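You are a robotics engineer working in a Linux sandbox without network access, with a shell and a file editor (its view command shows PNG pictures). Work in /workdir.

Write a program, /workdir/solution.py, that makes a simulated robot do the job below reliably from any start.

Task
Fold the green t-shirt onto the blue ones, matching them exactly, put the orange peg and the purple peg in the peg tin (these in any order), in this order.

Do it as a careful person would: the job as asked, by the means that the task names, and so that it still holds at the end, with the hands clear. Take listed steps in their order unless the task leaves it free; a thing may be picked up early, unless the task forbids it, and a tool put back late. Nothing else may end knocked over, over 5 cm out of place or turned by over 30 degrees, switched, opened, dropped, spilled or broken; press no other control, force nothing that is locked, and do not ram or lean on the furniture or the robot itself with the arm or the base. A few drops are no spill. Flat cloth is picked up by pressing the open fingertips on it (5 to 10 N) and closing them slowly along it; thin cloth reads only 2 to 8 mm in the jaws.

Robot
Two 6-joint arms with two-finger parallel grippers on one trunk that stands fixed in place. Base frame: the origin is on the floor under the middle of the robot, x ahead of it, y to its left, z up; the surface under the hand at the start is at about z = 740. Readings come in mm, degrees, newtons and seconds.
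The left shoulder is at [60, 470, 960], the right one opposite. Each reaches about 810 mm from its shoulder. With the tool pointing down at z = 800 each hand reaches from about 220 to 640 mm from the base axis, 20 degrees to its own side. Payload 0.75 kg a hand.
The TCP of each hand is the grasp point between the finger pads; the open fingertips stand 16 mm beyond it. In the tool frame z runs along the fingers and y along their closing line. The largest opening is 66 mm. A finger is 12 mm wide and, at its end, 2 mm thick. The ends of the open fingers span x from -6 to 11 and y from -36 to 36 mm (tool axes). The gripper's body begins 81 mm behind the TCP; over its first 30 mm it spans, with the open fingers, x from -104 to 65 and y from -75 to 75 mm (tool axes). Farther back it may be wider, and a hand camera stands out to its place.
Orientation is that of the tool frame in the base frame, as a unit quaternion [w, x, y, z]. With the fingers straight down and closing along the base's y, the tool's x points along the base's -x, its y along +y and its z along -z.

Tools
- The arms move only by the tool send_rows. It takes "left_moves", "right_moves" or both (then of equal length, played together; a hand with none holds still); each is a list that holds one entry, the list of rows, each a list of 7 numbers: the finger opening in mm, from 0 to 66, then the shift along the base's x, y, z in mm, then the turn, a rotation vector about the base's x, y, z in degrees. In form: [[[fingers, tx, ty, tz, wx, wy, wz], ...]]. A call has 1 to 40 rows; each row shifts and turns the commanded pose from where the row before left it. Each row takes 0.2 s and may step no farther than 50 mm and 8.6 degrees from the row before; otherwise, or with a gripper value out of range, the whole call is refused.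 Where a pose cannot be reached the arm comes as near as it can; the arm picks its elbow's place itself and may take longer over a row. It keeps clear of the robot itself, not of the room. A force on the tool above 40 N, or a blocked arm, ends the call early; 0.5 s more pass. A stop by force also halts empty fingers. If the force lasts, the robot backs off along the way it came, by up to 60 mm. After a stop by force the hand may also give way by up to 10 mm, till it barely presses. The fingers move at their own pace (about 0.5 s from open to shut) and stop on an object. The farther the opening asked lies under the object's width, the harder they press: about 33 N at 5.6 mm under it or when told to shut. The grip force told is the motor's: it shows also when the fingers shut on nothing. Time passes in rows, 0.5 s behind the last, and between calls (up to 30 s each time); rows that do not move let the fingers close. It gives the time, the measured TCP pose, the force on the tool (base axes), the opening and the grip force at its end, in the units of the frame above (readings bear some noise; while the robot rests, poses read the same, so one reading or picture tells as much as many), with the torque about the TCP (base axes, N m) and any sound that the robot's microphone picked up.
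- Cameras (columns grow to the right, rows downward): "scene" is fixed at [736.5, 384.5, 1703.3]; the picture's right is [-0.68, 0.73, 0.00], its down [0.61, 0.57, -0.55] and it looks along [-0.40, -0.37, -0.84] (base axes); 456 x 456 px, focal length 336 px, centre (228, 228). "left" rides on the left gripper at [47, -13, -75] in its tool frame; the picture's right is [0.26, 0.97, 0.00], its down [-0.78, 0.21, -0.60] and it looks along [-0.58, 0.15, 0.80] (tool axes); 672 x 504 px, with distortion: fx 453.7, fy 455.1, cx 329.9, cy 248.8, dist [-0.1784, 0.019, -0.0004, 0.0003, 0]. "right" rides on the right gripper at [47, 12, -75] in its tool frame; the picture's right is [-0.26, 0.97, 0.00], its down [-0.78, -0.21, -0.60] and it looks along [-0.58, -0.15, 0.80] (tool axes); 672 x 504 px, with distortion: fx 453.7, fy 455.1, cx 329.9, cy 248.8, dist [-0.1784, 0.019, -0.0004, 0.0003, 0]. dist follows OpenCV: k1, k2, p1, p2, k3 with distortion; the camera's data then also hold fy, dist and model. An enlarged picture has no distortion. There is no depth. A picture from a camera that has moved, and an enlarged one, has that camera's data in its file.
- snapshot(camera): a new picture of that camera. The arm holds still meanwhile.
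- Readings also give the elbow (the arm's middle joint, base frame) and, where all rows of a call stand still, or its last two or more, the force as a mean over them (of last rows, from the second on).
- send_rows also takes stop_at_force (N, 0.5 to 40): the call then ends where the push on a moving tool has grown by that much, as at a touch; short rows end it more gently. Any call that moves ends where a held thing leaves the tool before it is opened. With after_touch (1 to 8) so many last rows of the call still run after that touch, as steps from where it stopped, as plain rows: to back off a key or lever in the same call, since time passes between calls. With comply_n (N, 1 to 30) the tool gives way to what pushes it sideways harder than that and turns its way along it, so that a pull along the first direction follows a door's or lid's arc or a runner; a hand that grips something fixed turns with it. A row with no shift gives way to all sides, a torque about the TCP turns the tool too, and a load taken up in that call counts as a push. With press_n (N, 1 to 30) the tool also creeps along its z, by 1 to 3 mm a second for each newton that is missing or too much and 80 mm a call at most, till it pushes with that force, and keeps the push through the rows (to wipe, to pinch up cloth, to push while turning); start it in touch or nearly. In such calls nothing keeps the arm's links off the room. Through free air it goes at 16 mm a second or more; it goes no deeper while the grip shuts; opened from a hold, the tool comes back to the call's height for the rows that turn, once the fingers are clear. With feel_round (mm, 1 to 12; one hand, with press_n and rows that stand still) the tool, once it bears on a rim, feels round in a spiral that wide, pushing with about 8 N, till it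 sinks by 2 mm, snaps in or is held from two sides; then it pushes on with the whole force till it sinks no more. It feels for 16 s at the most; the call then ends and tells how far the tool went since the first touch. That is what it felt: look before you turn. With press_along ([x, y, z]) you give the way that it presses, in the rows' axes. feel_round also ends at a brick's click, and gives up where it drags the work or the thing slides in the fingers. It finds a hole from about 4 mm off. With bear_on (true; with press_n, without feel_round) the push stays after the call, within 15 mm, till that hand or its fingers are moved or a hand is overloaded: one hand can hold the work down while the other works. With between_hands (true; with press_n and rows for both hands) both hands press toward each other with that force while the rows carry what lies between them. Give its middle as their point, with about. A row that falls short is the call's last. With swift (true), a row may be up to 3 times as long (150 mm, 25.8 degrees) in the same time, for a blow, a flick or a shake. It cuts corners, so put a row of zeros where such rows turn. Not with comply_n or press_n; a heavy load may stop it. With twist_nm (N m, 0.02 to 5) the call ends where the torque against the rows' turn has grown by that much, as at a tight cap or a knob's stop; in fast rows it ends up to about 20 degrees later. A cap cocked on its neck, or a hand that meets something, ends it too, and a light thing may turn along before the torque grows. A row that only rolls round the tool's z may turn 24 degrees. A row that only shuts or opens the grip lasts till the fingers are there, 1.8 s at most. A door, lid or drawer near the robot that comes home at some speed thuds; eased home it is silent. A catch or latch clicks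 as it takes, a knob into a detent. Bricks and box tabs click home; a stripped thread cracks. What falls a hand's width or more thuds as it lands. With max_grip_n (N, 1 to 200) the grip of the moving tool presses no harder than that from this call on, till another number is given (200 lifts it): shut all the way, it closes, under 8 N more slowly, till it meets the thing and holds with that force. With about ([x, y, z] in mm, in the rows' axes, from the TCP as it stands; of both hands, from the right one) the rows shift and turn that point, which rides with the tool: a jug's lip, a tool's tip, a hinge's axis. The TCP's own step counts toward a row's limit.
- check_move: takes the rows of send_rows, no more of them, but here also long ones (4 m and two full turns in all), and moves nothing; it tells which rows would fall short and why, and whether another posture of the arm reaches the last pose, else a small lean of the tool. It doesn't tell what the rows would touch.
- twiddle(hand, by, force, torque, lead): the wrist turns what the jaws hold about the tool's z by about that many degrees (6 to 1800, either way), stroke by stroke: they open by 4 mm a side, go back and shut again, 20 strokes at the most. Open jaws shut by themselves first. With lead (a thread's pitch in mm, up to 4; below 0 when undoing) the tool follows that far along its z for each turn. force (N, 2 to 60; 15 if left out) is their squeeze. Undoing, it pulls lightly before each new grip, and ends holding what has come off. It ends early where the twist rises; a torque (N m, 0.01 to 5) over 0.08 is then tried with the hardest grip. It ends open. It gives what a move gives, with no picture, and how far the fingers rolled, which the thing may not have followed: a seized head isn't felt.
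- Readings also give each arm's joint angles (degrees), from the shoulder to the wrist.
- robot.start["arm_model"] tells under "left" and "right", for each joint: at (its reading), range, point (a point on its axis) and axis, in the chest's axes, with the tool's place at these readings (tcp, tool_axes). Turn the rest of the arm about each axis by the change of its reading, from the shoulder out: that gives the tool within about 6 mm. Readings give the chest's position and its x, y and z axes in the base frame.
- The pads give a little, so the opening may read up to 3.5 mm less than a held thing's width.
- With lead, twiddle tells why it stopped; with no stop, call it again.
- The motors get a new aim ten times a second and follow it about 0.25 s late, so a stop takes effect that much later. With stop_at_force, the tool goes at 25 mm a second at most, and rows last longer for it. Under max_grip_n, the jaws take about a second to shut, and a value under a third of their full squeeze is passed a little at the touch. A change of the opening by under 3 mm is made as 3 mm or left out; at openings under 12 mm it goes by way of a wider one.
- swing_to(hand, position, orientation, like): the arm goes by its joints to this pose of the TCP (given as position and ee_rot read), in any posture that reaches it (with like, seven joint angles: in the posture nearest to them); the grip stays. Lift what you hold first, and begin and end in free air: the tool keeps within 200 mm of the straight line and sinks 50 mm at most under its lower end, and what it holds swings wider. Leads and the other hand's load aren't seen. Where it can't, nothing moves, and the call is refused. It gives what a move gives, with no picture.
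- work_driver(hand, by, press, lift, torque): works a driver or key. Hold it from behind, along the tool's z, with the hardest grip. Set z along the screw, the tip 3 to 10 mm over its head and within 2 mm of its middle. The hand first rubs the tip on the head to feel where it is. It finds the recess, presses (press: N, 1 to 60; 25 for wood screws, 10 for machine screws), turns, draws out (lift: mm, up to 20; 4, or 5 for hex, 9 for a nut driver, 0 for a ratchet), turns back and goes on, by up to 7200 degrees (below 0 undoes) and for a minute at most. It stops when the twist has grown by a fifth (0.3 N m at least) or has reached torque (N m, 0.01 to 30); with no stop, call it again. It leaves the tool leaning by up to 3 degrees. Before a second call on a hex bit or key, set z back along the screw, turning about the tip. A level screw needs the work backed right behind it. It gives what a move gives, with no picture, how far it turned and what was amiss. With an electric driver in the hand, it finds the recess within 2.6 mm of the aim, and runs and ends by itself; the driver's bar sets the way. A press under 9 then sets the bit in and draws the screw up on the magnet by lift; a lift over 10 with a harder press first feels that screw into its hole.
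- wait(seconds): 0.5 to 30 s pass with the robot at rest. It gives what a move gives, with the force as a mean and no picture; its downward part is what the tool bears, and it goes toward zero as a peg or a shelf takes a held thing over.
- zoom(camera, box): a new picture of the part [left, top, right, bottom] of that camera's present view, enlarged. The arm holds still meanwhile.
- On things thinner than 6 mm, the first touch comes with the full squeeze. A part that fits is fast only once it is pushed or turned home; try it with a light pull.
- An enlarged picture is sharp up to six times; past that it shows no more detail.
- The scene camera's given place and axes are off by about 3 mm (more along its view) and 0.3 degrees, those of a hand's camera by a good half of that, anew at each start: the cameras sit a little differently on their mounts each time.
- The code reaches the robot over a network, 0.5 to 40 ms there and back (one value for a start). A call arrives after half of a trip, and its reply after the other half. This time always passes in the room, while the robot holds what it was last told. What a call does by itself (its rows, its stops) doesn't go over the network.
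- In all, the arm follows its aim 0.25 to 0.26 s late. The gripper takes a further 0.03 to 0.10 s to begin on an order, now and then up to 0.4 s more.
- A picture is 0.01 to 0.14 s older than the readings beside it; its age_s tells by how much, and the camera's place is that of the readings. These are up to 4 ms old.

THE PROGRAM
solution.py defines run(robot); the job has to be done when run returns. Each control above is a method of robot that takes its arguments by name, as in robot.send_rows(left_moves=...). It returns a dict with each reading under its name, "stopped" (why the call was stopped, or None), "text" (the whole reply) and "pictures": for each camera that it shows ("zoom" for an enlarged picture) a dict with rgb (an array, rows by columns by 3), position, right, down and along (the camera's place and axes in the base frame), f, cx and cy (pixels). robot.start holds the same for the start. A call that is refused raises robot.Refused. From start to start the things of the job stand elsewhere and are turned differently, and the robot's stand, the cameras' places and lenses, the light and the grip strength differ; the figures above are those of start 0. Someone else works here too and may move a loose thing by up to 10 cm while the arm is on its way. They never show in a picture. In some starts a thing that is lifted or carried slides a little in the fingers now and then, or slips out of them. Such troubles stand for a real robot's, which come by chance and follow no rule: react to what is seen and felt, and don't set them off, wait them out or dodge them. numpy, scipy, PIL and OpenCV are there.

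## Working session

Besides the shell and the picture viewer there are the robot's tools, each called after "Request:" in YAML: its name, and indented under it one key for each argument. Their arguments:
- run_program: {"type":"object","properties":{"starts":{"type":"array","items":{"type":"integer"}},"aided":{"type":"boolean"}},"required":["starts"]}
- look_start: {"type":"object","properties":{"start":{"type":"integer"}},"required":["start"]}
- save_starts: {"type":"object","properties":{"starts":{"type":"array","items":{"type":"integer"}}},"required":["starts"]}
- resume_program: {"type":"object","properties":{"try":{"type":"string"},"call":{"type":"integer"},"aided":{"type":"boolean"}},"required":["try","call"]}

Start 0 reads:
clock: 0.0
left_position: [381.1, 172.9, 995.4]
left_ee_rot: [-0.003, 0.001, 1.0, 0.004]
left_wrist_force: [-1.0, 0.2, -0.2]
left_ft_torque: [0.05, 0.01, 0.01]
left_width: 66.0
left_grip_force: 0.0
left_joint angles: [42.8, 16.4, 0.0, 80.5, -0.1, 83.8, 42.7]
left_elbow: [164.1, 373.9, 1231.0]
right_position: [499.7, -471.0, 990.0]
right_ee_rot: [-0.007, 0.0, 1.0, 0.0]
right_wrist_force: [0.0, 0.0, 0.2]
right_ft_torque: [0.02, -0.01, -0.01]
right_width: 66.0
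right_grip_force: 0.1
right_joint angles: [-0.1, 17.2, 0.0, 80.3, 0.0, 83.3, -0.2]
right_elbow: [205.0, -470.1, 1229.0]
chest position: [0.0, -0.0, 959.8]
chest axes: [[1.0, 0.0, 0.0], [0.0, 1.0, 0.0], [0.0, 0.0, 1.0]]
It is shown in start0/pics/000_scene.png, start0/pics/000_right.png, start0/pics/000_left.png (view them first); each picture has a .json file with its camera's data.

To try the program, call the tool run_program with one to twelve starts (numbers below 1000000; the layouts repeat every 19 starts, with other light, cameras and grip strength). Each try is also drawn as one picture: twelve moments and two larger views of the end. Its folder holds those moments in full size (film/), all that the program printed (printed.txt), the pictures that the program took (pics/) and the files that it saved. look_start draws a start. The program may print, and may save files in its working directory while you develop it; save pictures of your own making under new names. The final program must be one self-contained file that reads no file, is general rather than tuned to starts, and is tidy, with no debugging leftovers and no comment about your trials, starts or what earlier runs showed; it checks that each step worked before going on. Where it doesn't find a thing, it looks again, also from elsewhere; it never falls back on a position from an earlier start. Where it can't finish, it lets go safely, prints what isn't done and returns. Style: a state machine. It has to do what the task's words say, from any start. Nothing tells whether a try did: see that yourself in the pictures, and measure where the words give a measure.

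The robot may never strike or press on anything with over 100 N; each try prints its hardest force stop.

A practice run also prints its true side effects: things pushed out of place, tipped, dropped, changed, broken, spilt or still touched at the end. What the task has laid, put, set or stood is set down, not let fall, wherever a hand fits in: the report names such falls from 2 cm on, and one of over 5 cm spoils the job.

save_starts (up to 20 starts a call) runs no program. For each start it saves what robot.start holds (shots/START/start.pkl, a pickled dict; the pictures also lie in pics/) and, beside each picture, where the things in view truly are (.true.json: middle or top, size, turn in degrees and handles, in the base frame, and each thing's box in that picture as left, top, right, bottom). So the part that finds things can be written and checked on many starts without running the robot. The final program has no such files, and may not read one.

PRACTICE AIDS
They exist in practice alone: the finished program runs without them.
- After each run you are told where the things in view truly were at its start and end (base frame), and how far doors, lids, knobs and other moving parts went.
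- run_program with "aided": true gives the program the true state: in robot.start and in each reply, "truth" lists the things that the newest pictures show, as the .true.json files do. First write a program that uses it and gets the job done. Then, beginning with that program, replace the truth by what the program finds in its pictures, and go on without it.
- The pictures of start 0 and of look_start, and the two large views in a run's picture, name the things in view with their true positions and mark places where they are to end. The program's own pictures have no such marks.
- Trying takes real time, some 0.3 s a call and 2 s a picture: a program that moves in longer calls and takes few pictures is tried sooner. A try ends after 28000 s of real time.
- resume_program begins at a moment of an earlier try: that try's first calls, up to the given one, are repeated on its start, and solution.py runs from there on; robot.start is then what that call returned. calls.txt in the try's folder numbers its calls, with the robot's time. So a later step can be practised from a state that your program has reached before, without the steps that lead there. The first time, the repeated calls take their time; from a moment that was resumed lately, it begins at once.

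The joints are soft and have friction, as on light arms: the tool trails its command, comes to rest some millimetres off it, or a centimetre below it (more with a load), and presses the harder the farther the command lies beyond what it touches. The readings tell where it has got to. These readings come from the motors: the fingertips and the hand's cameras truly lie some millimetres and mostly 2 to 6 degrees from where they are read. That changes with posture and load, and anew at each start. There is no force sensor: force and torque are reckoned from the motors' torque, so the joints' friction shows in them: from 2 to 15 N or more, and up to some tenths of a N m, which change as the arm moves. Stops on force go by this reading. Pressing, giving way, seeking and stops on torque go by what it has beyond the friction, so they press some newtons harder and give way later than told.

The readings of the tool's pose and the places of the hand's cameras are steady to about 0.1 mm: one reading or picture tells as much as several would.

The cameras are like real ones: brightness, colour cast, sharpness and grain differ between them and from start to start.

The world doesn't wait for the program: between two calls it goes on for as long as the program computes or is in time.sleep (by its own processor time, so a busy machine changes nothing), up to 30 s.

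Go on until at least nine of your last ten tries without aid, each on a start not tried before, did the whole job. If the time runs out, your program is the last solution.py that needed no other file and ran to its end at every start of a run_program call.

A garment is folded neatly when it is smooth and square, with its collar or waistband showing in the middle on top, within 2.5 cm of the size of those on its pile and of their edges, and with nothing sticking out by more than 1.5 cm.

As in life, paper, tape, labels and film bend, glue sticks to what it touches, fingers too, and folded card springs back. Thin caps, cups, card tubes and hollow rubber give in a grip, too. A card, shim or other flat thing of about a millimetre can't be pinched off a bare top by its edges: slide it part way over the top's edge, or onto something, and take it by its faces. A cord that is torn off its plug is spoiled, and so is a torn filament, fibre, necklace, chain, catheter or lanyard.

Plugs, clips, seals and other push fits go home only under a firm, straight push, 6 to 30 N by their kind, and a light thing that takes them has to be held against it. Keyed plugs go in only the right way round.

```bash
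cd /workdir; ls -laR . | head -50; cat start0/pics/*.json; nproc; free -g; python3 -c "import cv2, numpy, scipy; print(cv2.__version__, numpy.__version__, scipy.__version__)"
```

```text
.:
total 16
drwxr-xr-x  4 agent agent 4096 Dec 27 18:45 .
drwxr-xr-x 22 root  root  4096 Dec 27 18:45 ..
drwxr-xr-x  2 agent agent 4096 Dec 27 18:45 pics
drwxr-xr-x  3 agent agent 4096 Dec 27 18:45 start0

./pics:
total 8
drwxr-xr-x 2 agent agent 4096 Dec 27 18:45 .
drwxr-xr-x 4 agent agent 4096 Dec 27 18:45 ..

./start0:
total 12
drwxr-xr-x 3 agent agent 4096 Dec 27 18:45 .
drwxr-xr-x 4 agent agent 4096 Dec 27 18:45 ..
drwxr-xr-x 2 agent agent 4096 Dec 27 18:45 pics

./start0/pics:
total 1272
drwxr-xr-x 2 agent agent   4096 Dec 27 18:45 .
drwxr-xr-x 3 agent agent   4096 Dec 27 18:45 ..
-rw-r--r-- 1 agent agent    271 Jan  1  1970 000_left.json
-rw-r--r-- 1 agent agent 434069 Jan  1  1970 000_left.png
-rw-r--r-- 1 agent agent    276 Jan  1  1970 000_right.json
-rw-r--r-- 1 agent agent 465228 Jan  1  1970 000_right.png
-rw-r--r-- 1 agent agent    196 Jan  1  1970 000_scene.json
-rw-r--r-- 1 agent agent 378774 Jan  1  1970 000_scene.png
{"position": [334.5, 160.4, 1070.8], "right": [-0.2529, 0.9675, 0.0107], "down": [0.78, 0.1973, 0.594], "along": [0.5725, 0.1585, -0.8044], "f": 453.7, "cx": 329.9, "cy": 248.8, "fy": 455.1, "dist": [-0.1784, 0.019, -0.0004, 0.0003, 0], "model": "radial", "age_s": 0.091}{"position": [453.3, -459.0, 1066.0], "right": [0.256, 0.9667, -0.0023], "down": [0.7838, -0.2063, 0.5859], "along": [0.5658, -0.1519, -0.8104], "f": 453.7, "cx": 329.9, "cy": 248.8, "fy": 455.1, "dist": [-0.1784, 0.019, -0.0004, 0.0003, 0], "model": "radial", "age_s": 0.114}{"position": [736.5, 384.5, 1703.3], "right": [-0.6811, 0.7322, 0.0], "down": [0.6116, 0.5689, -0.5498], "along": [-0.4025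, -0.3745, -0.8353], "f": 335.9, "cx": 228.0, "cy": 228.0, "age_s": 0.104}2
               total        used        free      shared  buff/cache   available
Mem:               3           0           3           0           0           3
Swap:              0           0           0
4.12.0 2.3.5 1.16.1
```

View /workdir/start0/pics/000_scene.png

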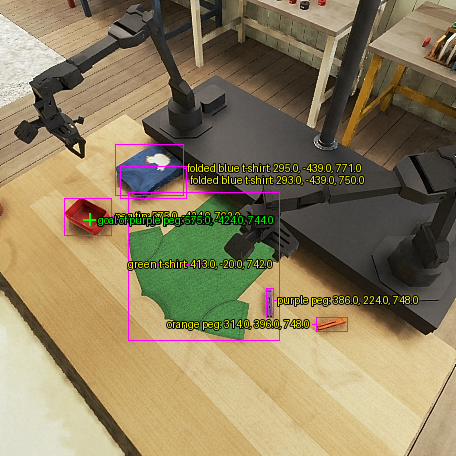

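View /workdir/start0/pics/000_right.png

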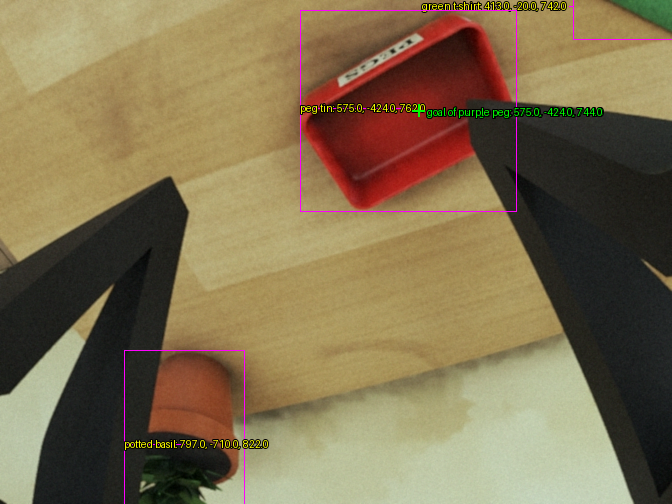

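View /workdir/start0/pics/000_left.png

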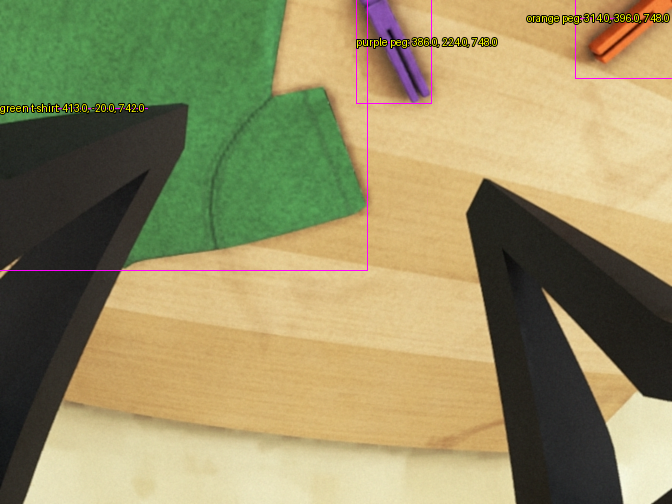

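Request:
save_starts:
  starts: [0,1,2,3,4,5,6,7,8,9,10,11,12,13,14,15,16,17,18]

```text
shots/0: start.pkl, pics/000_scene.true.json, pics/000_right.true.json, pics/000_left.true.json
shots/1: start.pkl, pics/000_scene.true.json, pics/000_right.true.json, pics/000_left.true.json
shots/2: start.pkl, pics/000_scene.true.json, pics/000_right.true.json, pics/000_left.true.json
shots/3: start.pkl, pics/000_scene.true.json, pics/000_right.true.json, pics/000_left.true.json
shots/4: start.pkl, pics/000_scene.true.json, pics/000_right.true.json, pics/000_left.true.json
shots/5: start.pkl, pics/000_scene.true.json, pics/000_right.true.json, pics/000_left.true.json
shots/6: start.pkl, pics/000_scene.true.json, pics/000_right.true.json, pics/000_left.true.json
shots/7: start.pkl, pics/000_scene.true.json, pics/000_right.true.json, pics/000_left.true.json
shots/8: start.pkl, pics/000_scene.true.json, pics/000_right.true.json, pics/000_left.true.json
shots/9: start.pkl, pics/000_scene.true.json, pics/000_right.true.json, pics/000_left.true.json
shots/10: start.pkl, pics/000_scene.true.json, pics/000_right.true.json, pics/000_left.true.json
shots/11: start.pkl, pics/000_scene.true.json, pics/000_right.true.json, pics/000_left.true.json
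shots/12: start.pkl, pics/000_scene.true.json, pics/000_right.true.json, pics/000_left.true.json
shots/13: start.pkl, pics/000_scene.true.json, pics/000_right.true.json, pics/000_left.true.json
shots/14: start.pkl, pics/000_scene.true.json, pics/000_right.true.json, pics/000_left.true.json
shots/15: start.pkl, pics/000_scene.true.json, pics/000_right.true.json, pics/000_left.true.json
shots/16: start.pkl, pics/000_scene.true.json, pics/000_right.true.json, pics/000_left.true.json
shots/17: start.pkl, pics/000_scene.true.json, pics/000_right.true.json, pics/000_left.true.json
shots/18: start.pkl, pics/000_scene.true.json, pics/000_right.true.json, pics/000_left.true.json
```

```bash
cd /workdir; ls -R shots/0; cat shots/0/pics/000_scene.true.json; echo; python3 -c "
import pickle
d=pickle.load(open('shots/0/start.pkl','rb'))
for k,v in d.items():
    if k=='pictures':
        for c,p in v.items(): print(c,{a:(b if a!='rgb' else b.shape) for a,b in p.items()})
    else: print(k,repr(v))
"
python3 -c "
from PIL import Image
import pickle
for part,rng in enumerate([range(0,6),range(6,12),range(12,19)]):
    W=Image.new('RGB',(456*4,456*2)) if part==2 else Image.new('RGB',(456*3,456*2))
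    n=4 if part==2 else 3
    for j,i in enumerate(rng):
        d=pickle.load(open(f'shots/{i}/start.pkl','rb'))
        W.paste(Image.fromarray(d['pictures']['scene']['rgb']),(456*(j%n),456*(j//n)))
    W.save(f'pics/all{part}.png')
"
```

```text
shots/0:
pics
start.pkl

shots/0/pics:
000_left.json
000_left.png
000_left.true.json
000_right.json
000_right.png
000_right.true.json
000_scene.json
000_scene.png
000_scene.true.json
{"time_s": 0.0, "things": [{"name": "green t-shirt", "centre": [413.0, -20.0, 742.0], "corners": [[182.0, -187.0, 742.0], [528.0, -272.0, 743.0], [528.0, 232.0, 743.0], [182.0, 146.0, 742.0]], "top_z": 748.0, "own_corners": [[182.0, -187.0, 742.0], [182.0, 146.0, 742.0], [528.0, 232.0, 743.0], [528.0, -272.0, 743.0]], "lies_open": 1.0, "neck": [616.0, -20.0, 742.0], "box": [128, 192, 279, 340]}, {"name": "orange peg", "centre": [314.0, 396.0, 748.0], "size": [88.0, 17.0, 16.0], "yaw": 149.0, "tilt": 0, "foot_top_z": [740.0, 756.0], "box": [316, 317, 347, 331]}, {"name": "wash tin", "top": [575.0, -424.0, 744.0], "size": [124.0, 79.0], "yaw": -77.0}, {"name": "purple peg", "centre": [386.0, 224.0, 748.0], "size": [88.0, 17.0, 16.0], "yaw": -138.0, "tilt": 0, "foot_top_z": [740.0, 756.0], "box": [266, 288, 273, 317]}, {"name": "peg tin", "centre": [575.0, -424.0, 762.0], "size": [130.0, 85.0, 45.0], "yaw": -77.0, "tilt": 0, "foot_top_z": [740.0, 785.0], "box": [64, 198, 111, 235]}, {"name": "folded blue t-shirt", "centre": [295.0, -439.0, 771.0], "size": [189.0, 229.0, 21.0], "yaw": -93.0, "tilt": 0, "foot_top_z": [761.0, 782.0], "box": [115, 144, 183, 195]}, {"name": "folded blue t-shirt", "centre": [293.0, -439.0, 750.0], "size": [189.0, 229.0, 21.0], "yaw": -96.0, "tilt": 0, "foot_top_z": [738.0, 762.0], "box": [120, 166, 186, 198]}, {"name": "potted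 basil", "centre": [797.0, -710.0, 822.0], "size": [118.0, 118.0, 165.0], "yaw": -90.0, "tilt": 0, "foot_top_z": [740.0, 905.0]}]}
stopped None
text 'clock: 0.0\nleft_position: [381.1, 172.9, 995.4]\nleft_ee_rot: [-0.003, 0.001, 1.0, 0.004]\nleft_wrist_force: [-1.0, 0.2, -0.2]\nleft_ft_torque: [0.05, 0.01, 0.01]\nleft_width: 66.0\nleft_grip_force: 0.0\nleft_joint angles: [42.8, 16.4, 0.0, 80.5, -0.1, 83.8, 42.7]\nleft_elbow: [164.1, 373.9, 1231.0]\nright_position: [499.7, -471.0, 990.0]\nright_ee_rot: [-0.007, 0.0, 1.0, 0.0]\nright_wrist_force: [0.0, 0.0, 0.2]\nright_ft_torque: [0.02, -0.01, -0.01]\nright_width: 66.0\nright_grip_force: 0.1\nright_joint angles: [-0.1, 17.2, 0.0, 80.3, 0.0, 83.3, -0.2]\nright_elbow: [205.0, -470.1, 1229.0]\nchest position: [0.0, -0.0, 959.8]\nchest axes: [[1.0, 0.0, 0.0], [0.0, 1.0, 0.0], [0.0, 0.0, 1.0]]'
clock 0.0
left_position [381.1, 172.9, 995.4]
left_ee_rot [-0.003, 0.001, 1.0, 0.004]
left_wrist_force [-1.0, 0.2, -0.2]
left_ft_torque [0.05, 0.01, 0.01]
left_width 66.0
left_grip_force 0.0
left_joint angles [42.8, 16.4, 0.0, 80.5, -0.1, 83.8, 42.7]
left_elbow [164.1, 373.9, 1231.0]
right_position [499.7, -471.0, 990.0]
right_ee_rot [-0.007, 0.0, 1.0, 0.0]
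right_wrist_force [0.0, 0.0, 0.2]
right_ft_torque [0.02, -0.01, -0.01]
right_width 66.0
right_grip_force 0.1
right_joint angles [-0.1, 17.2, 0.0, 80.3, 0.0, 83.3, -0.2]
right_elbow [205.0, -470.1, 1229.0]
chest position [0.0, -0.0, 959.8]
chest axes [[1.0, 0.0, 0.0], [0.0, 1.0, 0.0], [0.0, 0.0, 1.0]]
scene {'position': array([ 736.5,  384.5, 1703.3]), 'right': array([-0.6811,  0.7322,  0.    ]), 'down': array([ 0.6116,  0.5689, -0.5498]), 'along': array([-0.4025, -0.3745, -0.8353]), 'f': 335.9, 'cx': 228.0, 'cy': 228.0, 'age_s': 0.104, 'rgb': (456, 456, 3)}
right {'position': array([ 453.3, -459. , 1066. ]), 'right': array([ 0.256 ,  0.9667, -0.0023]), 'down': array([ 0.7838, -0.2063,  0.5859]), 'along': array([ 0.5658, -0.1519, -0.8104]), 'f': 453.7, 'cx': 329.9, 'cy': 248.8, 'fy': 455.1, 'dist': array([-0.1784,  0.019 , -0.0004,  0.0003,  0.    ]), 'model': 'radial', 'age_s': 0.114, 'rgb': (504, 672, 3)}
left {'position': array([ 334.5,  160.4, 1070.8]), 'right': array([-0.2529,  0.9675,  0.0107]), 'down': array([0.78  , 0.1973, 0.594 ]), 'along': array([ 0.5725,  0.1585, -0.8044]), 'f': 453.7, 'cx': 329.9, 'cy': 248.8, 'fy': 455.1, 'dist': array([-0.1784,  0.019 , -0.0004,  0.0003,  0.    ]), 'model': 'radial', 'age_s': 0.091, 'rgb': (504, 672, 3)}
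arm_model {'left': {'at': [42.82, 16.39, 0.0, 80.45, -0.1, 83.82, 42.69], 'range': [[-175.0, 175.0], [-104.0, 70.0], [0.0, 0.0], [2.0, 178.0], [-175.0, 175.0], [-105.0, 126.0], [-175.0, 175.0]], 'point': [[60.0, 470.0, -48.0], [60.0, 470.0, 0.0], [60.0, 470.0, 0.0], [164.0, 373.6, 271.0], [309.7, 238.6, 247.2], [382.5, 171.1, 235.2], [381.7, 172.1, 130.5]], 'axis': [[0.0, 0.0, -1.0], [0.6797, 0.7335, 0.0], [0.0, 0.0, 0.0], [0.6797, 0.7335, 0.0], [-0.7282, 0.6749, 0.1192], [0.6799, 0.7333, 0.0018], [0.0074, -0.0092, 0.9999]], 'slides': [False, False, False, False, False, False, False], 'tcp': [381.1, 173.0, 35.5], 'tool_axes': [[-1.0, 0.0017, 0.0066], [0.0018, 1.0, 0.0092], [-0.0066, 0.0092, -0.9999]]}, 'right': {'at': [-0.12, 17.16, 0.0, 80.35, 0.05, 83.35, -0.22], 'range': [[-175.0, 175.0], [-104.0, 70.0], [0.0, 0.0], [2.0, 178.0], [-175.0, 175.0], [-105.0, 126.0], [-175.0, 175.0]], 'point': [[60.0, -470.0, -48.1], [60.0, -470.0, 0.0], [60.0, -470.0, 0.0], [205.4, -470.3, 269.1], [403.7, -470.7, 242.9], [502.8, -470.9, 229.9], [501.3, -470.8, 125.2]], 'axis': [[0.0, 0.0, 1.0], [0.0021, 1.0, 0.0], [0.0, 0.0, 0.0], [0.0021, 1.0, 0.0], [0.9914, -0.0021, -0.1307], [0.0022, 1.0, 0.0008], [-0.015, 0.0008, -0.9999]], 'slides': [False, False, False, False, False, False, False], 'tcp': [499.9, -470.8, 30.2], 'tool_axes': [[-0.9999, -0.0009, 0.0142], [-0.0008, 1.0, 0.0009], [-0.0142, 0.0008, -0.9999]]}}
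```

View /workdir/pics/all0.png

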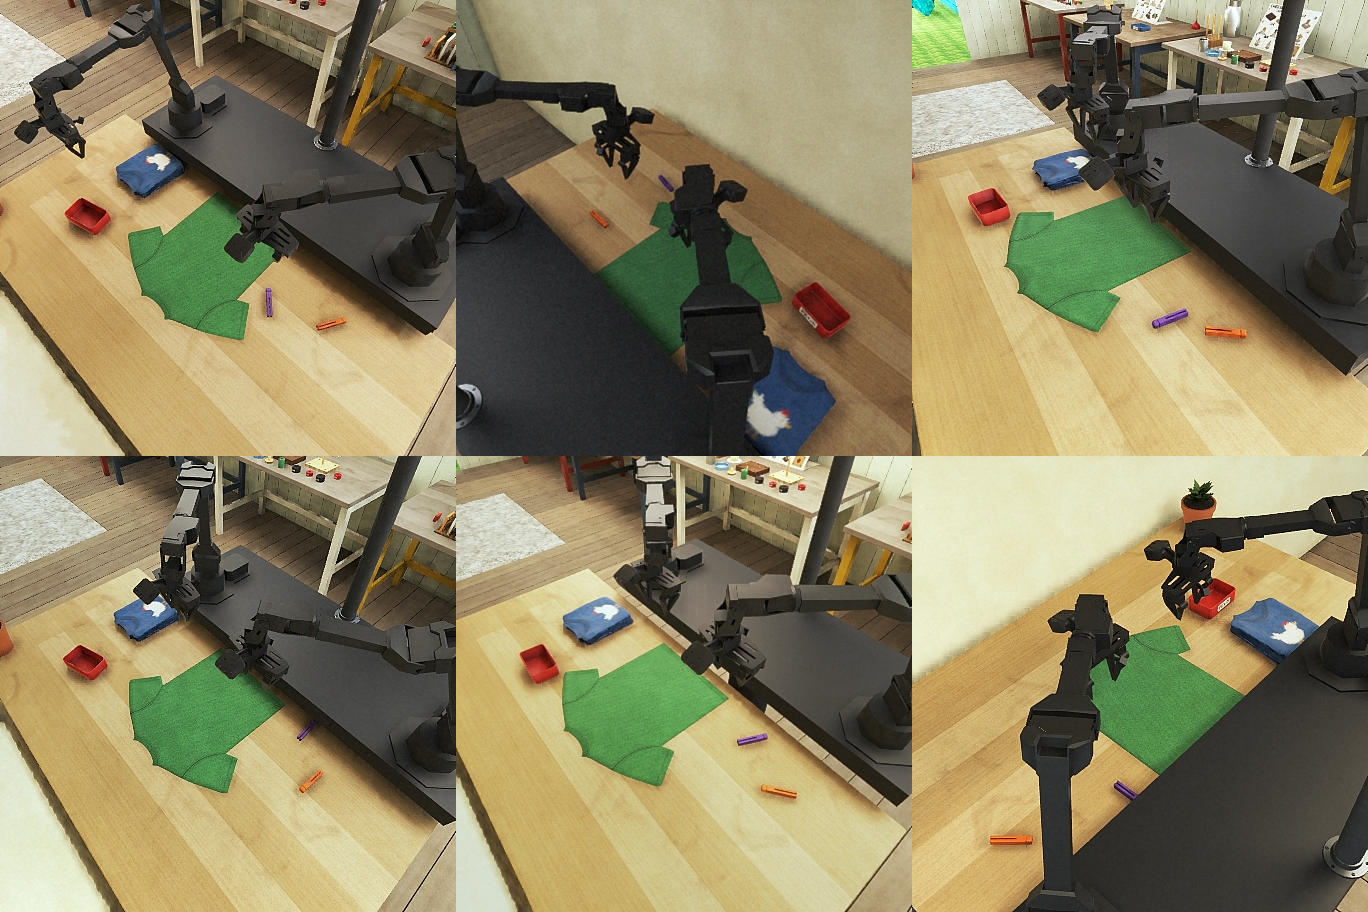

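View /workdir/pics/all1.png

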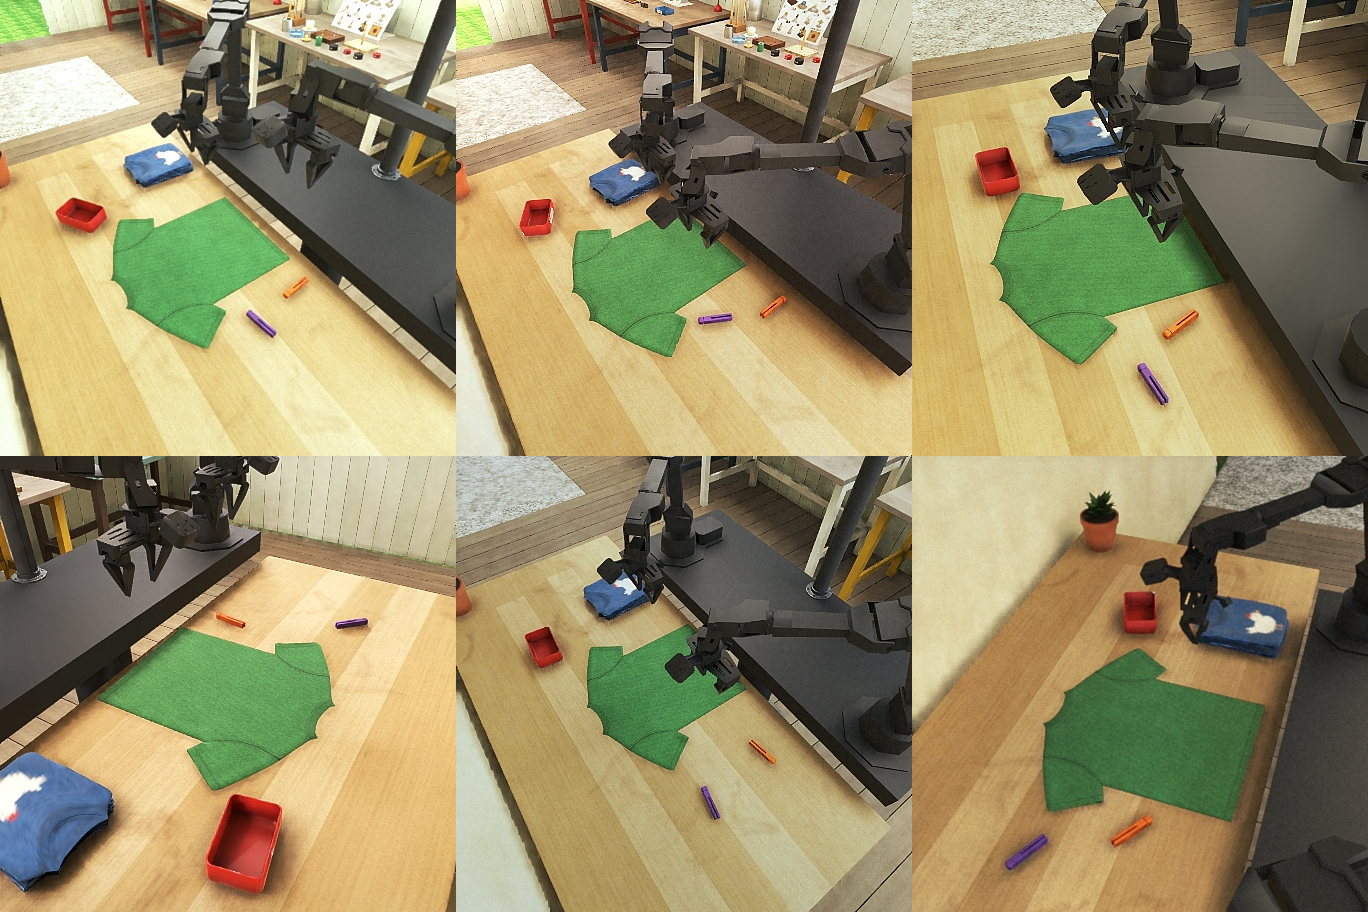

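View /workdir/pics/all2.png

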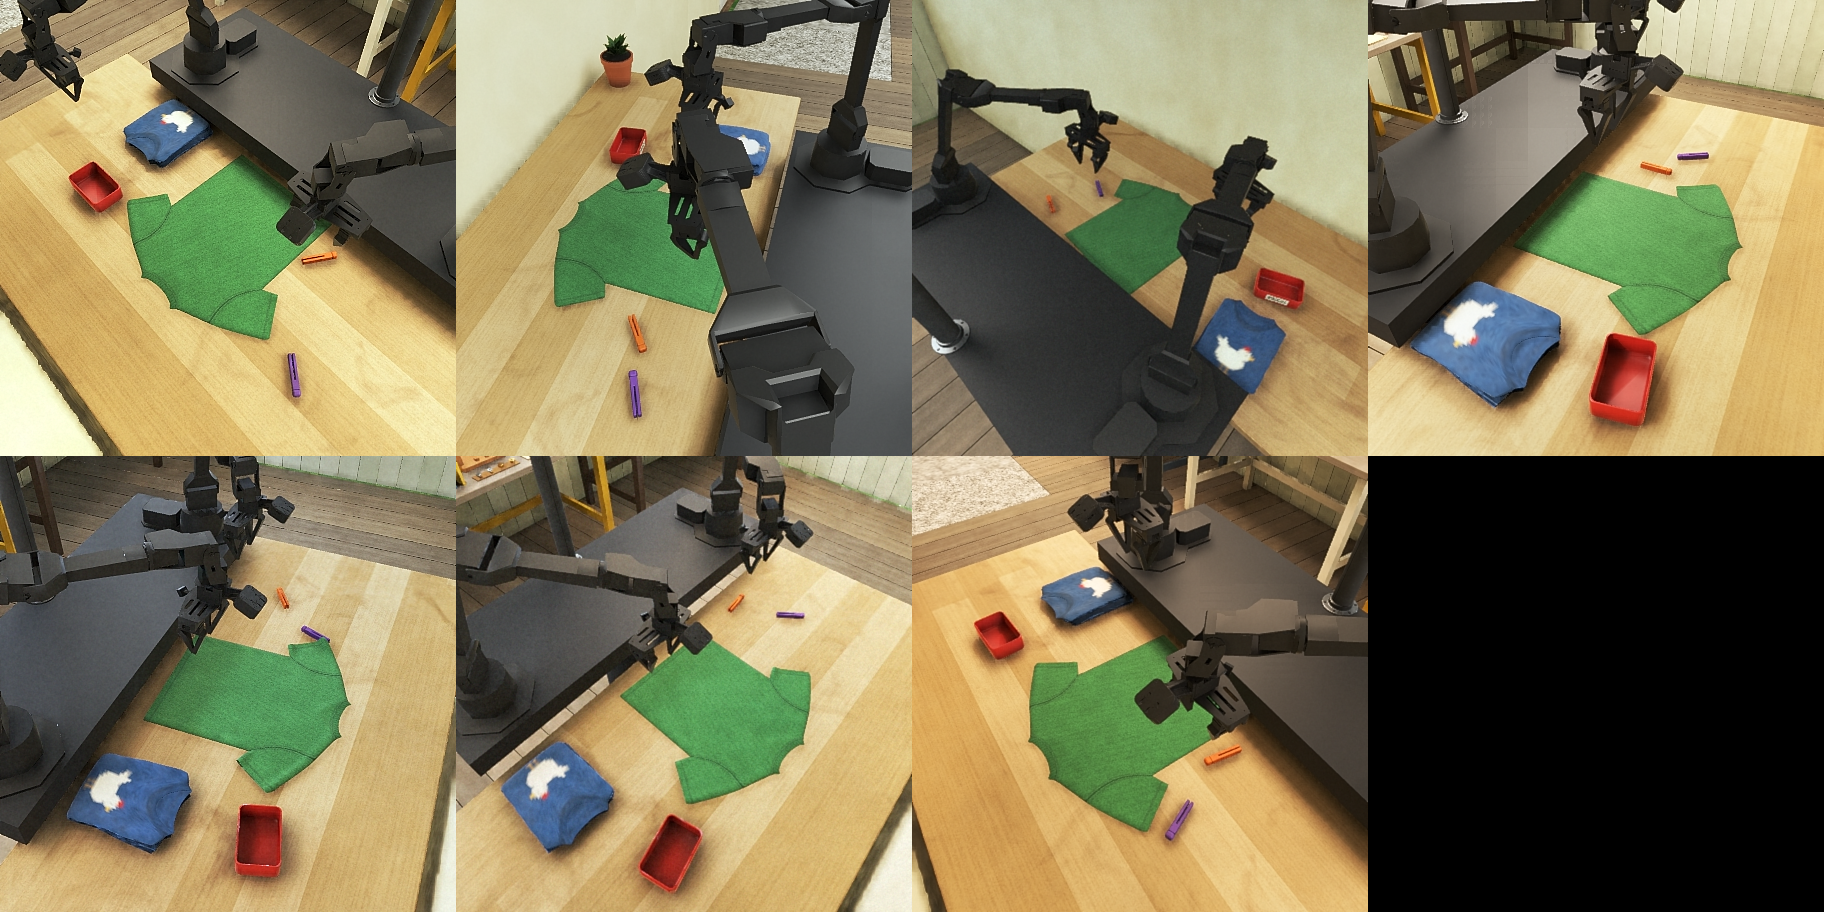

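```bash
cd /workdir; python3 -c "
import json,pickle,numpy as np
for i in range(19):
    t=json.load(open(f'shots/{i}/pics/000_scene.true.json'))['things']
    d=pickle.load(open(f'shots/{i}/start.pkl','rb'))
    print('---',i,'L',d['left_position'],'R',d['right_position'],'cam',d['pictures']['scene']['position'],d['pictures']['scene']['f'], d['chest position'])
    for o in t:
        if o['name']=='green t-shirt': print('  G',o['centre'],[c[:2] for c in o['own_corners']],o['neck'],o['top_z'])
        elif o['name']=='wash tin': pass
        else: print('  ',o['name'][:11],o['centre'],o.get('size'),o.get('yaw'),o.get('foot_top_z'))
" | sed 's/\.0//g'
```

```text
--- 0 L [381.1, 172.9, 995.4] R [499.7, -471, 990] cam [ 736.5  384.5 1703.3] 335.9 [0, -0, 959.8]
  G [413, -20, 742] [[182, -187], [182, 146], [528, 232], [528, -272]] [616, -20, 742] 748
   orange peg [314, 396, 748] [88, 17, 16] 149 [740, 756]
   purple peg [386, 224, 748] [88, 17, 16] -138 [740, 756]
   peg tin [575, -424, 762] [130, 85, 45] -77 [740, 785]
   folded blue [295, -439, 771] [189, 229, 21] -93 [761, 782]
   folded blue [293, -439, 750] [189, 229, 21] -96 [738, 762]
   potted basi [797, -710, 822] [118, 118, 165] -90 [740, 905]
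--- 1 L [371.1, 192.7, 1015.2] R [327, -135.2, 1018.3] cam [ -22.6 -472.4 1660.6] 379.8 [0.1, -0.2, 960]
  G [424, -20, 742] [[193, -187], [193, 146], [539, 232], [538, -272]] [627, -20, 742] 748
   orange peg [334, 308, 748] [88, 17, 16] -90 [740, 756]
   purple peg [605, 288, 748] [88, 17, 16] -101 [740, 756]
   folded blue [307, -436, 771] [189, 229, 21] -89 [761, 782]
   folded blue [305, -433, 750] [189, 229, 21] -91 [738, 762]
   peg tin [569, -369, 762] [130, 85, 45] -101 [740, 785]
--- 2 L [373.3, 188.4, 993.4] R [338.1, -105.2, 1026] cam [ 713.8  707.6 1440.9] 375.8 [-0, -0, 960.1]
  G [413, -20, 742] [[182, -187], [182, 146], [528, 232], [528, -272]] [616, -20, 742] 748
   orange peg [287, 395, 748] [88, 17, 16] 141 [740, 756]
   purple peg [367, 300, 748] [88, 17, 16] -8 [740, 756]
   folded blue [295, -421, 771] [189, 229, 21] -92 [761, 782]
   folded blue [294, -421, 750] [189, 229, 21] -95 [738, 762]
   peg tin [592, -334, 762] [130, 85, 45] -86 [740, 785]
--- 3 L [347.3, 71, 1024.7] R [346.9, -233.3, 1041.9] cam [ 718.3  376.7 1664.3] 326.7 [-0.1, 0.1, 960]
  G [417, -95, 742] [[182, -257], [189, 76], [537, 155], [527, -350]] [620, -99, 742] 748
   orange peg [329, 299, 748] [88, 17, 16] -3 [740, 756]
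   purple peg [210, 186, 748] [88, 17, 16] -177 [740, 756]
   folded blue [308, -574, 771] [189, 229, 21] -90 [761, 782]
   folded blue [306, -572, 750] [189, 229, 21] -93 [738, 762]
--- 4 L [371.2, 193.7, 1034.7] R [333.2, -119.3, 1025.1] cam [ 780.4  540.2 1602.6] 355.9 [-0.1, 0, 960]
  G [463, -70, 742] [[231, -237], [232, 96], [578, 182], [578, -323]] [666, -70, 742] 748
   orange peg [350, 393, 748] [88, 17, 16] -53 [740, 756]
   purple peg [288, 246, 748] [88, 17, 16] 154 [740, 756]
   folded blue [359, -481, 771] [189, 229, 21] -87 [761, 782]
--- 5 L [338.1, 104.9, 1007.1] R [361.3, -210.3, 1005.4] cam [-299.6  681.7 1902.2] 616 [0, -0.2, 959.9]
  G [413, -120, 742] [[181, -287], [182, 46], [528, 132], [528, -373]] [616, -120, 742] 748
   orange peg [336, 382, 748] [88, 17, 16] -137 [740, 756]
   purple peg [229, 132, 748] [88, 17, 16] -179 [740, 756]
   folded blue [299, -535, 771] [189, 229, 21] -96 [761, 782]
   folded blue [297, -537, 750] [189, 229, 21] -98 [738, 762]
   peg tin [509, -520, 762] [130, 85, 45] -89 [740, 785]
--- 6 L [282, 68.1, 1076.5] R [350.8, -227.4, 988.7] cam [ 741.3  470.5 1507.5] 349.5 [-0.1, 0.1, 959.9]
  G [463, -120, 742] [[231, -287], [232, 46], [578, 132], [578, -373]] [666, -120, 742] 748
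   orange peg [288, 130, 748] [88, 17, 16] 6 [740, 756]
   purple peg [430, 161, 748] [88, 17, 16] -80 [740, 756]
   folded blue [345, -565, 771] [189, 229, 21] -92 [761, 782]
   folded blue [344, -564, 750] [189, 229, 21] -94 [738, 762]
   peg tin [663, -448, 762] [130, 85, 45] -58 [740, 785]
--- 7 L [390.5, 150, 979.8] R [340.1, -98.1, 984.8] cam [ 734.4  545.5 1526.5] 342.4 [0.1, -0.2, 960.1]
  G [435, -7, 742] [[203, -172], [205, 161], [551, 244], [549, -260]] [638, -8, 742] 748
   orange peg [250, 306, 748] [88, 17, 16] -179 [740, 756]
   purple peg [396, 241, 748] [88, 17, 16] -29 [740, 756]
   folded blue [299, -388, 771] [189, 229, 21] -86 [761, 782]
   folded blue [300, -382, 750] [189, 229, 21] -89 [738, 762]
--- 8 L [367.5, 199.3, 1019.5] R [340.1, -98.4, 992.1] cam [ 638.2  905.1 1726.1] 626.4 [0.1, 0, 960]
  G [413, -20, 742] [[182, -187], [182, 146], [528, 232], [528, -272]] [616, -20, 742] 748
   orange peg [311, 220, 748] [88, 17, 16] 22 [740, 756]
   purple peg [409, 325, 748] [88, 17, 16] -80 [740, 756]
   folded blue [304, -436, 771] [189, 229, 21] -93 [761, 782]
   folded blue [303, -436, 750] [189, 229, 21] -96 [738, 762]
   peg tin [560, -358, 762] [130, 85, 45] -89 [740, 785]
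--- 9 L [331.5, 126.2, 1048] R [321.8, -146.9, 1010.4] cam [ 836.5 -722.  1377.1] 463.5 [0.1, -0.1, 960]
  G [440, -43, 742] [[214, -217], [203, 116], [547, 213], [562, -291]] [643, -36, 742] 748
   orange peg [298, 201, 748] [88, 17, 16] 174 [740, 756]
   purple peg [581, 346, 748] [88, 17, 16] 45 [740, 756]
   folded blue [343, -493, 771] [189, 229, 21] -91 [761, 782]
   folded blue [341, -492, 750] [189, 229, 21] -94 [738, 762]
--- 10 L [392.5, 144.9, 972.5] R [376.9, -180.6, 998.4] cam [ 714.4  471.9 1660.2] 344.1 [0.1, 0, 960.3]
  G [440, -49, 742] [[204, -209], [214, 124], [562, 199], [547, -305]] [643, -55, 742] 751
   orange peg [319, 309, 748] [88, 17, 16] 98 [740, 756]
   purple peg [525, 334, 748] [88, 17, 16] -103 [740, 756]
   folded blue [346, -473, 771] [189, 229, 21] -88 [761, 782]
   folded blue [345, -470, 750] [189, 229, 21] -91 [738, 762]
   peg tin [670, -386, 762] [130, 85, 45] -96 [740, 785]
--- 11 L [338.7, 705.2, 1061.3] R [385.4, -161.4, 983.3] cam [ 169.2  787.2 1732.7] 613.6 [-0.1, -0.1, 959.9]
  G [463, -70, 742] [[232, -237], [232, 96], [578, 182], [578, -322]] [666, -70, 742] 748
   orange peg [402, 181, 748] [88, 17, 16] -123 [740, 756]
   purple peg [568, 286, 748] [88, 17, 16] 64 [740, 756]
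   folded blue [346, -487, 771] [189, 229, 21] -88 [761, 782]
   folded blue [345, -483, 750] [189, 229, 21] -91 [738, 762]
   peg tin [607, -446, 762] [130, 85, 45] -70 [740, 785]
--- 12 L [368.4, 198.3, 992.2] R [500.5, -469.6, 986.7] cam [ 774.8  376.9 1653.4] 415.9 [-0.1, -0.1, 960]
  G [413, -20, 742] [[182, -187], [182, 146], [528, 232], [528, -272]] [616, -20, 742] 748
   orange peg [284, 188, 748] [88, 17, 16] 148 [740, 756]
   purple peg [538, 329, 748] [88, 17, 16] 50 [740, 756]
   peg tin [559, -361, 762] [130, 85, 45] -90 [740, 785]
   folded blue [295, -390, 771] [189, 229, 21] -89 [761, 782]
   folded blue [293, -387, 750] [189, 229, 21] -92 [738, 762]
   potted basi [797, -710, 822] [118, 118, 165] -90 [740, 905]
--- 13 L [284.4, 55.8, 1053.8] R [356.7, -218.1, 1044.9] cam [ 168.   510.  1573.2] 437.5 [-0, -0.1, 960]
  G [485, -169, 742] [[250, -330], [257, 2], [606, 80], [594, -424]] [688, -174, 742] 748
   orange peg [401, 99, 748] [88, 17, 16] 128 [740, 756]
   purple peg [359, 218, 748] [88, 17, 16] -62 [740, 756]
   folded blue [358, -564, 771] [189, 229, 21] -89 [761, 782]
--- 14 L [343, 88.6, 1000.2] R [470.3, -335, 1003.1] cam [-154.2 -581.7 1641.5] 343.7 [-0, 0, 960]
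  G [443, -56, 742] [[195, -197], [230, 134], [584, 183], [531, -319]] [645, -77, 742] 748
   orange peg [288, 283, 748] [88, 17, 16] 65 [740, 756]
   purple peg [469, 214, 748] [88, 17, 16] -121 [740, 756]
   peg tin [522, -514, 762] [130, 85, 45] -69 [740, 785]
   folded blue [304, -519, 771] [189, 229, 21] -84 [761, 782]
   folded blue [305, -512, 750] [189, 229, 21] -87 [738, 762]
--- 15 L [279.3, 80.1, 1061.1] R [365.3, -203.7, 1035] cam [ 667.7 -843.7 1405. ] 448.8 [-0.2, 0, 959.9]
  G [413, -120, 742] [[181, -287], [182, 46], [528, 132], [528, -373]] [616, -120, 742] 748
   orange peg [354, 138, 748] [88, 17, 16] -2 [740, 756]
   purple peg [423, 241, 748] [88, 17, 16] -148 [740, 756]
   folded blue [295, -513, 771] [189, 229, 21] -93 [761, 782]
   folded blue [293, -513, 750] [189, 229, 21] -96 [738, 762]
   peg tin [532, -481, 762] [130, 85, 45] -78 [740, 785]
--- 16 L [320.2, 152.3, 1023.8] R [370.9, -194, 1037] cam [ 740.8 -960.3 1763. ] 571.3 [0.2, -0.1, 960]
  G [440, -44, 742] [[215, -219], [203, 113], [541, 207], [563, -291]] [643, -36, 742] 761
   orange peg [369, 350, 748] [88, 17, 16] 124 [740, 756]
   purple peg [504, 226, 748] [88, 17, 16] 160 [740, 756]
   folded blue [310, -431, 771] [189, 229, 21] -86 [761, 782]
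   folded blue [310, -426, 750] [189, 229, 21] -88 [738, 762]
   peg tin [580, -418, 762] [130, 85, 45] -72 [740, 785]
--- 17 L [368.2, 197.6, 1000.8] R [373.5, -187.7, 972.6] cam [ 778.6 -575.9 1627.2] 394.9 [0, -0, 960.1]
  G [480, -72, 742] [[240, -226], [258, 107], [604, 173], [582, -329]] [683, -82, 742] 751
   orange peg [267, 279, 748] [88, 17, 16] 96 [740, 756]
   purple peg [433, 344, 748] [88, 17, 16] 36 [740, 756]
   folded blue [342, -511, 771] [189, 229, 21] -93 [761, 782]
   folded blue [341, -511, 750] [189, 229, 21] -96 [738, 762]
   peg tin [620, -440, 762] [130, 85, 45] -79 [740, 785]
--- 18 L [390, 150.9, 977.9] R [309.5, -172.1, 1076.6] cam [ 674.9  415.4 1545.6] 411.6 [-0, -0, 960]
  G [413, -70, 742] [[181, -237], [182, 96], [528, 182], [528, -323]] [616, -70, 742] 748
   orange peg [290, 143, 748] [88, 17, 16] -10 [740, 756]
   purple peg [454, 206, 748] [88, 17, 16] 23 [740, 756]
   folded blue [299, -485, 771] [189, 229, 21] -90 [761, 782]
   folded blue [283, -481, 750] [189, 229, 21] -92 [738, 762]
```

```bash
mkdir -p /workdir/dev && cd /workdir && cat > dev/lib0.py <<'EOF'
import numpy as np, cv2, time, pickle, os
from scipy.spatial.transform import Rotation as Rot
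np.set_printoptions(precision=1, suppress=True, linewidth=200)
def quat(q): return Rot.from_quat([q[1],q[2],q[3],q[0]])
DOWN = Rot.from_matrix(np.diag([-1.,1,-1]))
def brief(r,h):
    R=quat(r[h+'_ee_rot'])
    return f"t={r['clock']} {h} p={r[h+'_position']} z={np.round(R.apply([0,0,1]),2).tolist()} F={r[h+'_wrist_force']} w={r[h+'_width']} g={r[h+'_grip_force']} stop={r['stopped']}"
EOF
cat dev/lib0.py > solution.py; cat >> solution.py <<'EOF'
def run(robot):
    print(os.getcwd(), os.listdir('.'), os.path.exists('/workdir/dev/lib0.py'))
    s=robot.start
    print(s.keys())
    print(s.get('truth'))
    t=time.time()
    r=robot.send_rows(left_moves=[[[66,0,40,5,0,0,0]]*10])
    print(time.time()-t, r['text'], r.keys(), r['pictures'].keys())
    for k in range(2):
        t=time.time()
        r=robot.send_rows(left_moves=[[[66,0,0,0,0,0,0]]*3])
        print(time.time()-t, brief(r,'left'))
    t=time.time()
    r=robot.snapshot(camera='scene'); print(time.time()-t, r['text'])
    t=time.time()
    r=robot.zoom(camera='scene',box=[110,170,300,360]); print(time.time()-t, r['text'],{a:(b if a!='rgb' else b.shape) for a,b in r['pictures']['zoom'].items()})
    r=robot.zoom(camera='scene',box=[110,130,190,210])
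    r=robot.zoom(camera='scene',box=[120,260,200,340])
    r=robot.zoom(camera='right',box=[0,0,672,504]); print(r['text'],{a:(b if a!='rgb' else b.shape) for a,b in r['pictures']['zoom'].items()})
    t=time.time()
    r=robot.check_move(right_moves=[[[66,100,450,-230,0,0,0]]]); print(time.time()-t, r)
EOF
```

```text
(no output)
```

Request:
run_program:
  starts: [0]
  aided: true

```text
start 0: the program ran to its end; ended at 5 s after 9 calls; force stops 0; side effects: none; picture: runs/002_start0/film.png
truly, at the start (base frame, mm): green t-shirt middle [413.0, -20.0, 742.0], its own corners (two of the hem, then the upper outer ends) [[182.0, -187.0, 742.0], [182.0, 146.0, 742.0], [528.0, 232.0, 743.0], [528.0, -272.0, 743.0]], the middle of its top edge [616.0, -20.0, 742.0], 100% lying open; orange peg middle [314.0, 396.0, 748.0], turned 149.0 degrees; wash tin top [575.0, -424.0, 744.0], turned -77.0 degrees; purple peg middle [386.0, 224.0, 748.0], turned -138.0 degrees; peg tin middle [575.0, -424.0, 762.0], turned -77.0 degrees; folded blue t-shirt middle [295.0, -439.0, 771.0], turned -93.0 degrees; folded blue t-shirt middle [293.0, -439.0, 750.0], turned -96.0 degrees; potted basil middle [797.0, -710.0, 822.0], turned -90.0 degrees
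truly, at the end (base frame, mm): green t-shirt middle [413.0, -20.0, 742.0], its own corners (two of the hem, then the upper outer ends) [[182.0, -187.0, 742.0], [182.0, 146.0, 742.0], [528.0, 232.0, 743.0], [528.0, -272.0, 743.0]], the middle of its top edge [616.0, -20.0, 742.0], 100% lying open; orange peg middle [314.0, 396.0, 748.0], turned 149.0 degrees; wash tin top [575.0, -424.0, 744.0], turned -77.0 degrees; purple peg middle [386.0, 224.0, 748.0], turned -138.0 degrees; peg tin middle [575.0, -424.0, 762.0], turned -77.0 degrees; folded blue t-shirt middle [295.0, -439.0, 771.0], turned -93.0 degrees; folded blue t-shirt middle [293.0, -439.0, 750.0], turned -96.0 degrees; potted basil middle [797.0, -710.0, 822.0], turned -90.0 degrees
.0, -0.01, -1.0] F=[-3.4, -1.3, -2.1] w=66.0 g=0.2 stop=None
1.0156254768371582 t=4.8 left p=[381.5, 569.7, 1050.0] z=[-0.0, -0.01, -1.0] F=[-3.5, -0.2, -2.3] w=66.0 g=0.0 stop=None
1.4081754684448242 taken
1.014549732208252 2.40 times; it has an f, cx and cy of its own {'position': array([ 736.5,  384.5, 1703.3]), 'right': array([-0.7,  0.7,  0. ]), 'down': array([ 0.6,  0.6, -0.5]), 'along': array([-0.4, -0.4, -0.8]), 'f': 806.3, 'cx': 283.2, 'cy': 139.2, 'age_s': 0.107, 'rgb': (456, 456, 3)}
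0.79 times; it has an f, cx and cy of its own {'position': array([ 453.4, -459. , 1065.9]), 'right': array([ 0.3,  1. , -0. ]), 'down': array([ 0.8, -0.2,  0.6]), 'along': array([ 0.6, -0.2, -0.8]), 'f': 357.5, 'cx': 327.4, 'cy': 248.0, 'age_s': 0.09, 'rgb': (506, 672, 3)}
0.25167202949523926 {'stopped': None, 'text': 'right hand would fall short: row 1 (row 1: joint 2 at its end (1 is at the shoulder); short by 148.0 mm and 0.0 degrees; no clear posture reaches the last pose from here)', 'right hand would fall short': 'row 1 (row 1: joint 2 at its end (1 is at the shoulder); short by 148.0 mm and 0.0 degrees; no clear posture reaches the last pose from here)', 'truth': [{'name': 'green t-shirt', 'centre': [413.0, -20.0, 742.0], 'corners': [[182.0, -187.0, 742.0], [528.0, -272.0, 743.0], [528.0, 232.0, 743.0], [182.0, 146.0, 742.0]], 'top_z': 748.0, 'own_corners': [[182.0, -187.0, 742.0], [182.0, 146.0, 742.0], [528.0, 232.0, 743.0], [528.0, -272.0, 743.0]], 'lies_open': 1.0, 'neck': [616.0, -20.0, 742.0]}, {'name': 'orange peg', 'centre': [314.0, 396.0, 748.0], 'size': [88.0, 17.0, 16.0], 'yaw': 149.0, 'tilt': 0, 'foot_top_z': [740.0, 756.0]}, {'name': 'wash tin', 'top': [575.0, -424.0, 744.0], 'size': [124.0, 79.0], 'yaw': -77.0}, {'name': 'purple peg', 'centre': [386.0, 224.0, 748.0], 'size': [88.0, 17.0, 16.0], 'yaw': -138.0, 'tilt': 0, 'foot_top_z': [740.0, 756.0]}, {'name': 'peg tin', 'centre': [575.0, -424.0, 762.0], 'size': [130.0, 85.0, 45.0], 'yaw': -77.0, 'tilt': 0, 'foot_top_z': [740.0, 785.0]}, {'name': 'folded blue t-shirt', 'centre': [295.0, -439.0, 771.0], 'size': [189.0, 229.0, 21.0], 'yaw': -93.0, 'tilt': 0, 'foot_top_z': [761.0, 782.0]}, {'name': 'folded blue t-shirt', 'centre': [293.0, -439.0, 750.0], 'size': [189.0, 229.0, 21.0], 'yaw': -96.0, 'tilt':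 0, 'foot_top_z': [738.0, 762.0]}, {'name': 'potted basil', 'centre': [797.0, -710.0, 822.0], 'size': [118.0, 118.0, 165.0], 'yaw': -90.0, 'tilt': 0, 'foot_top_z': [740.0, 905.0]}], 'pictures': {}}
```

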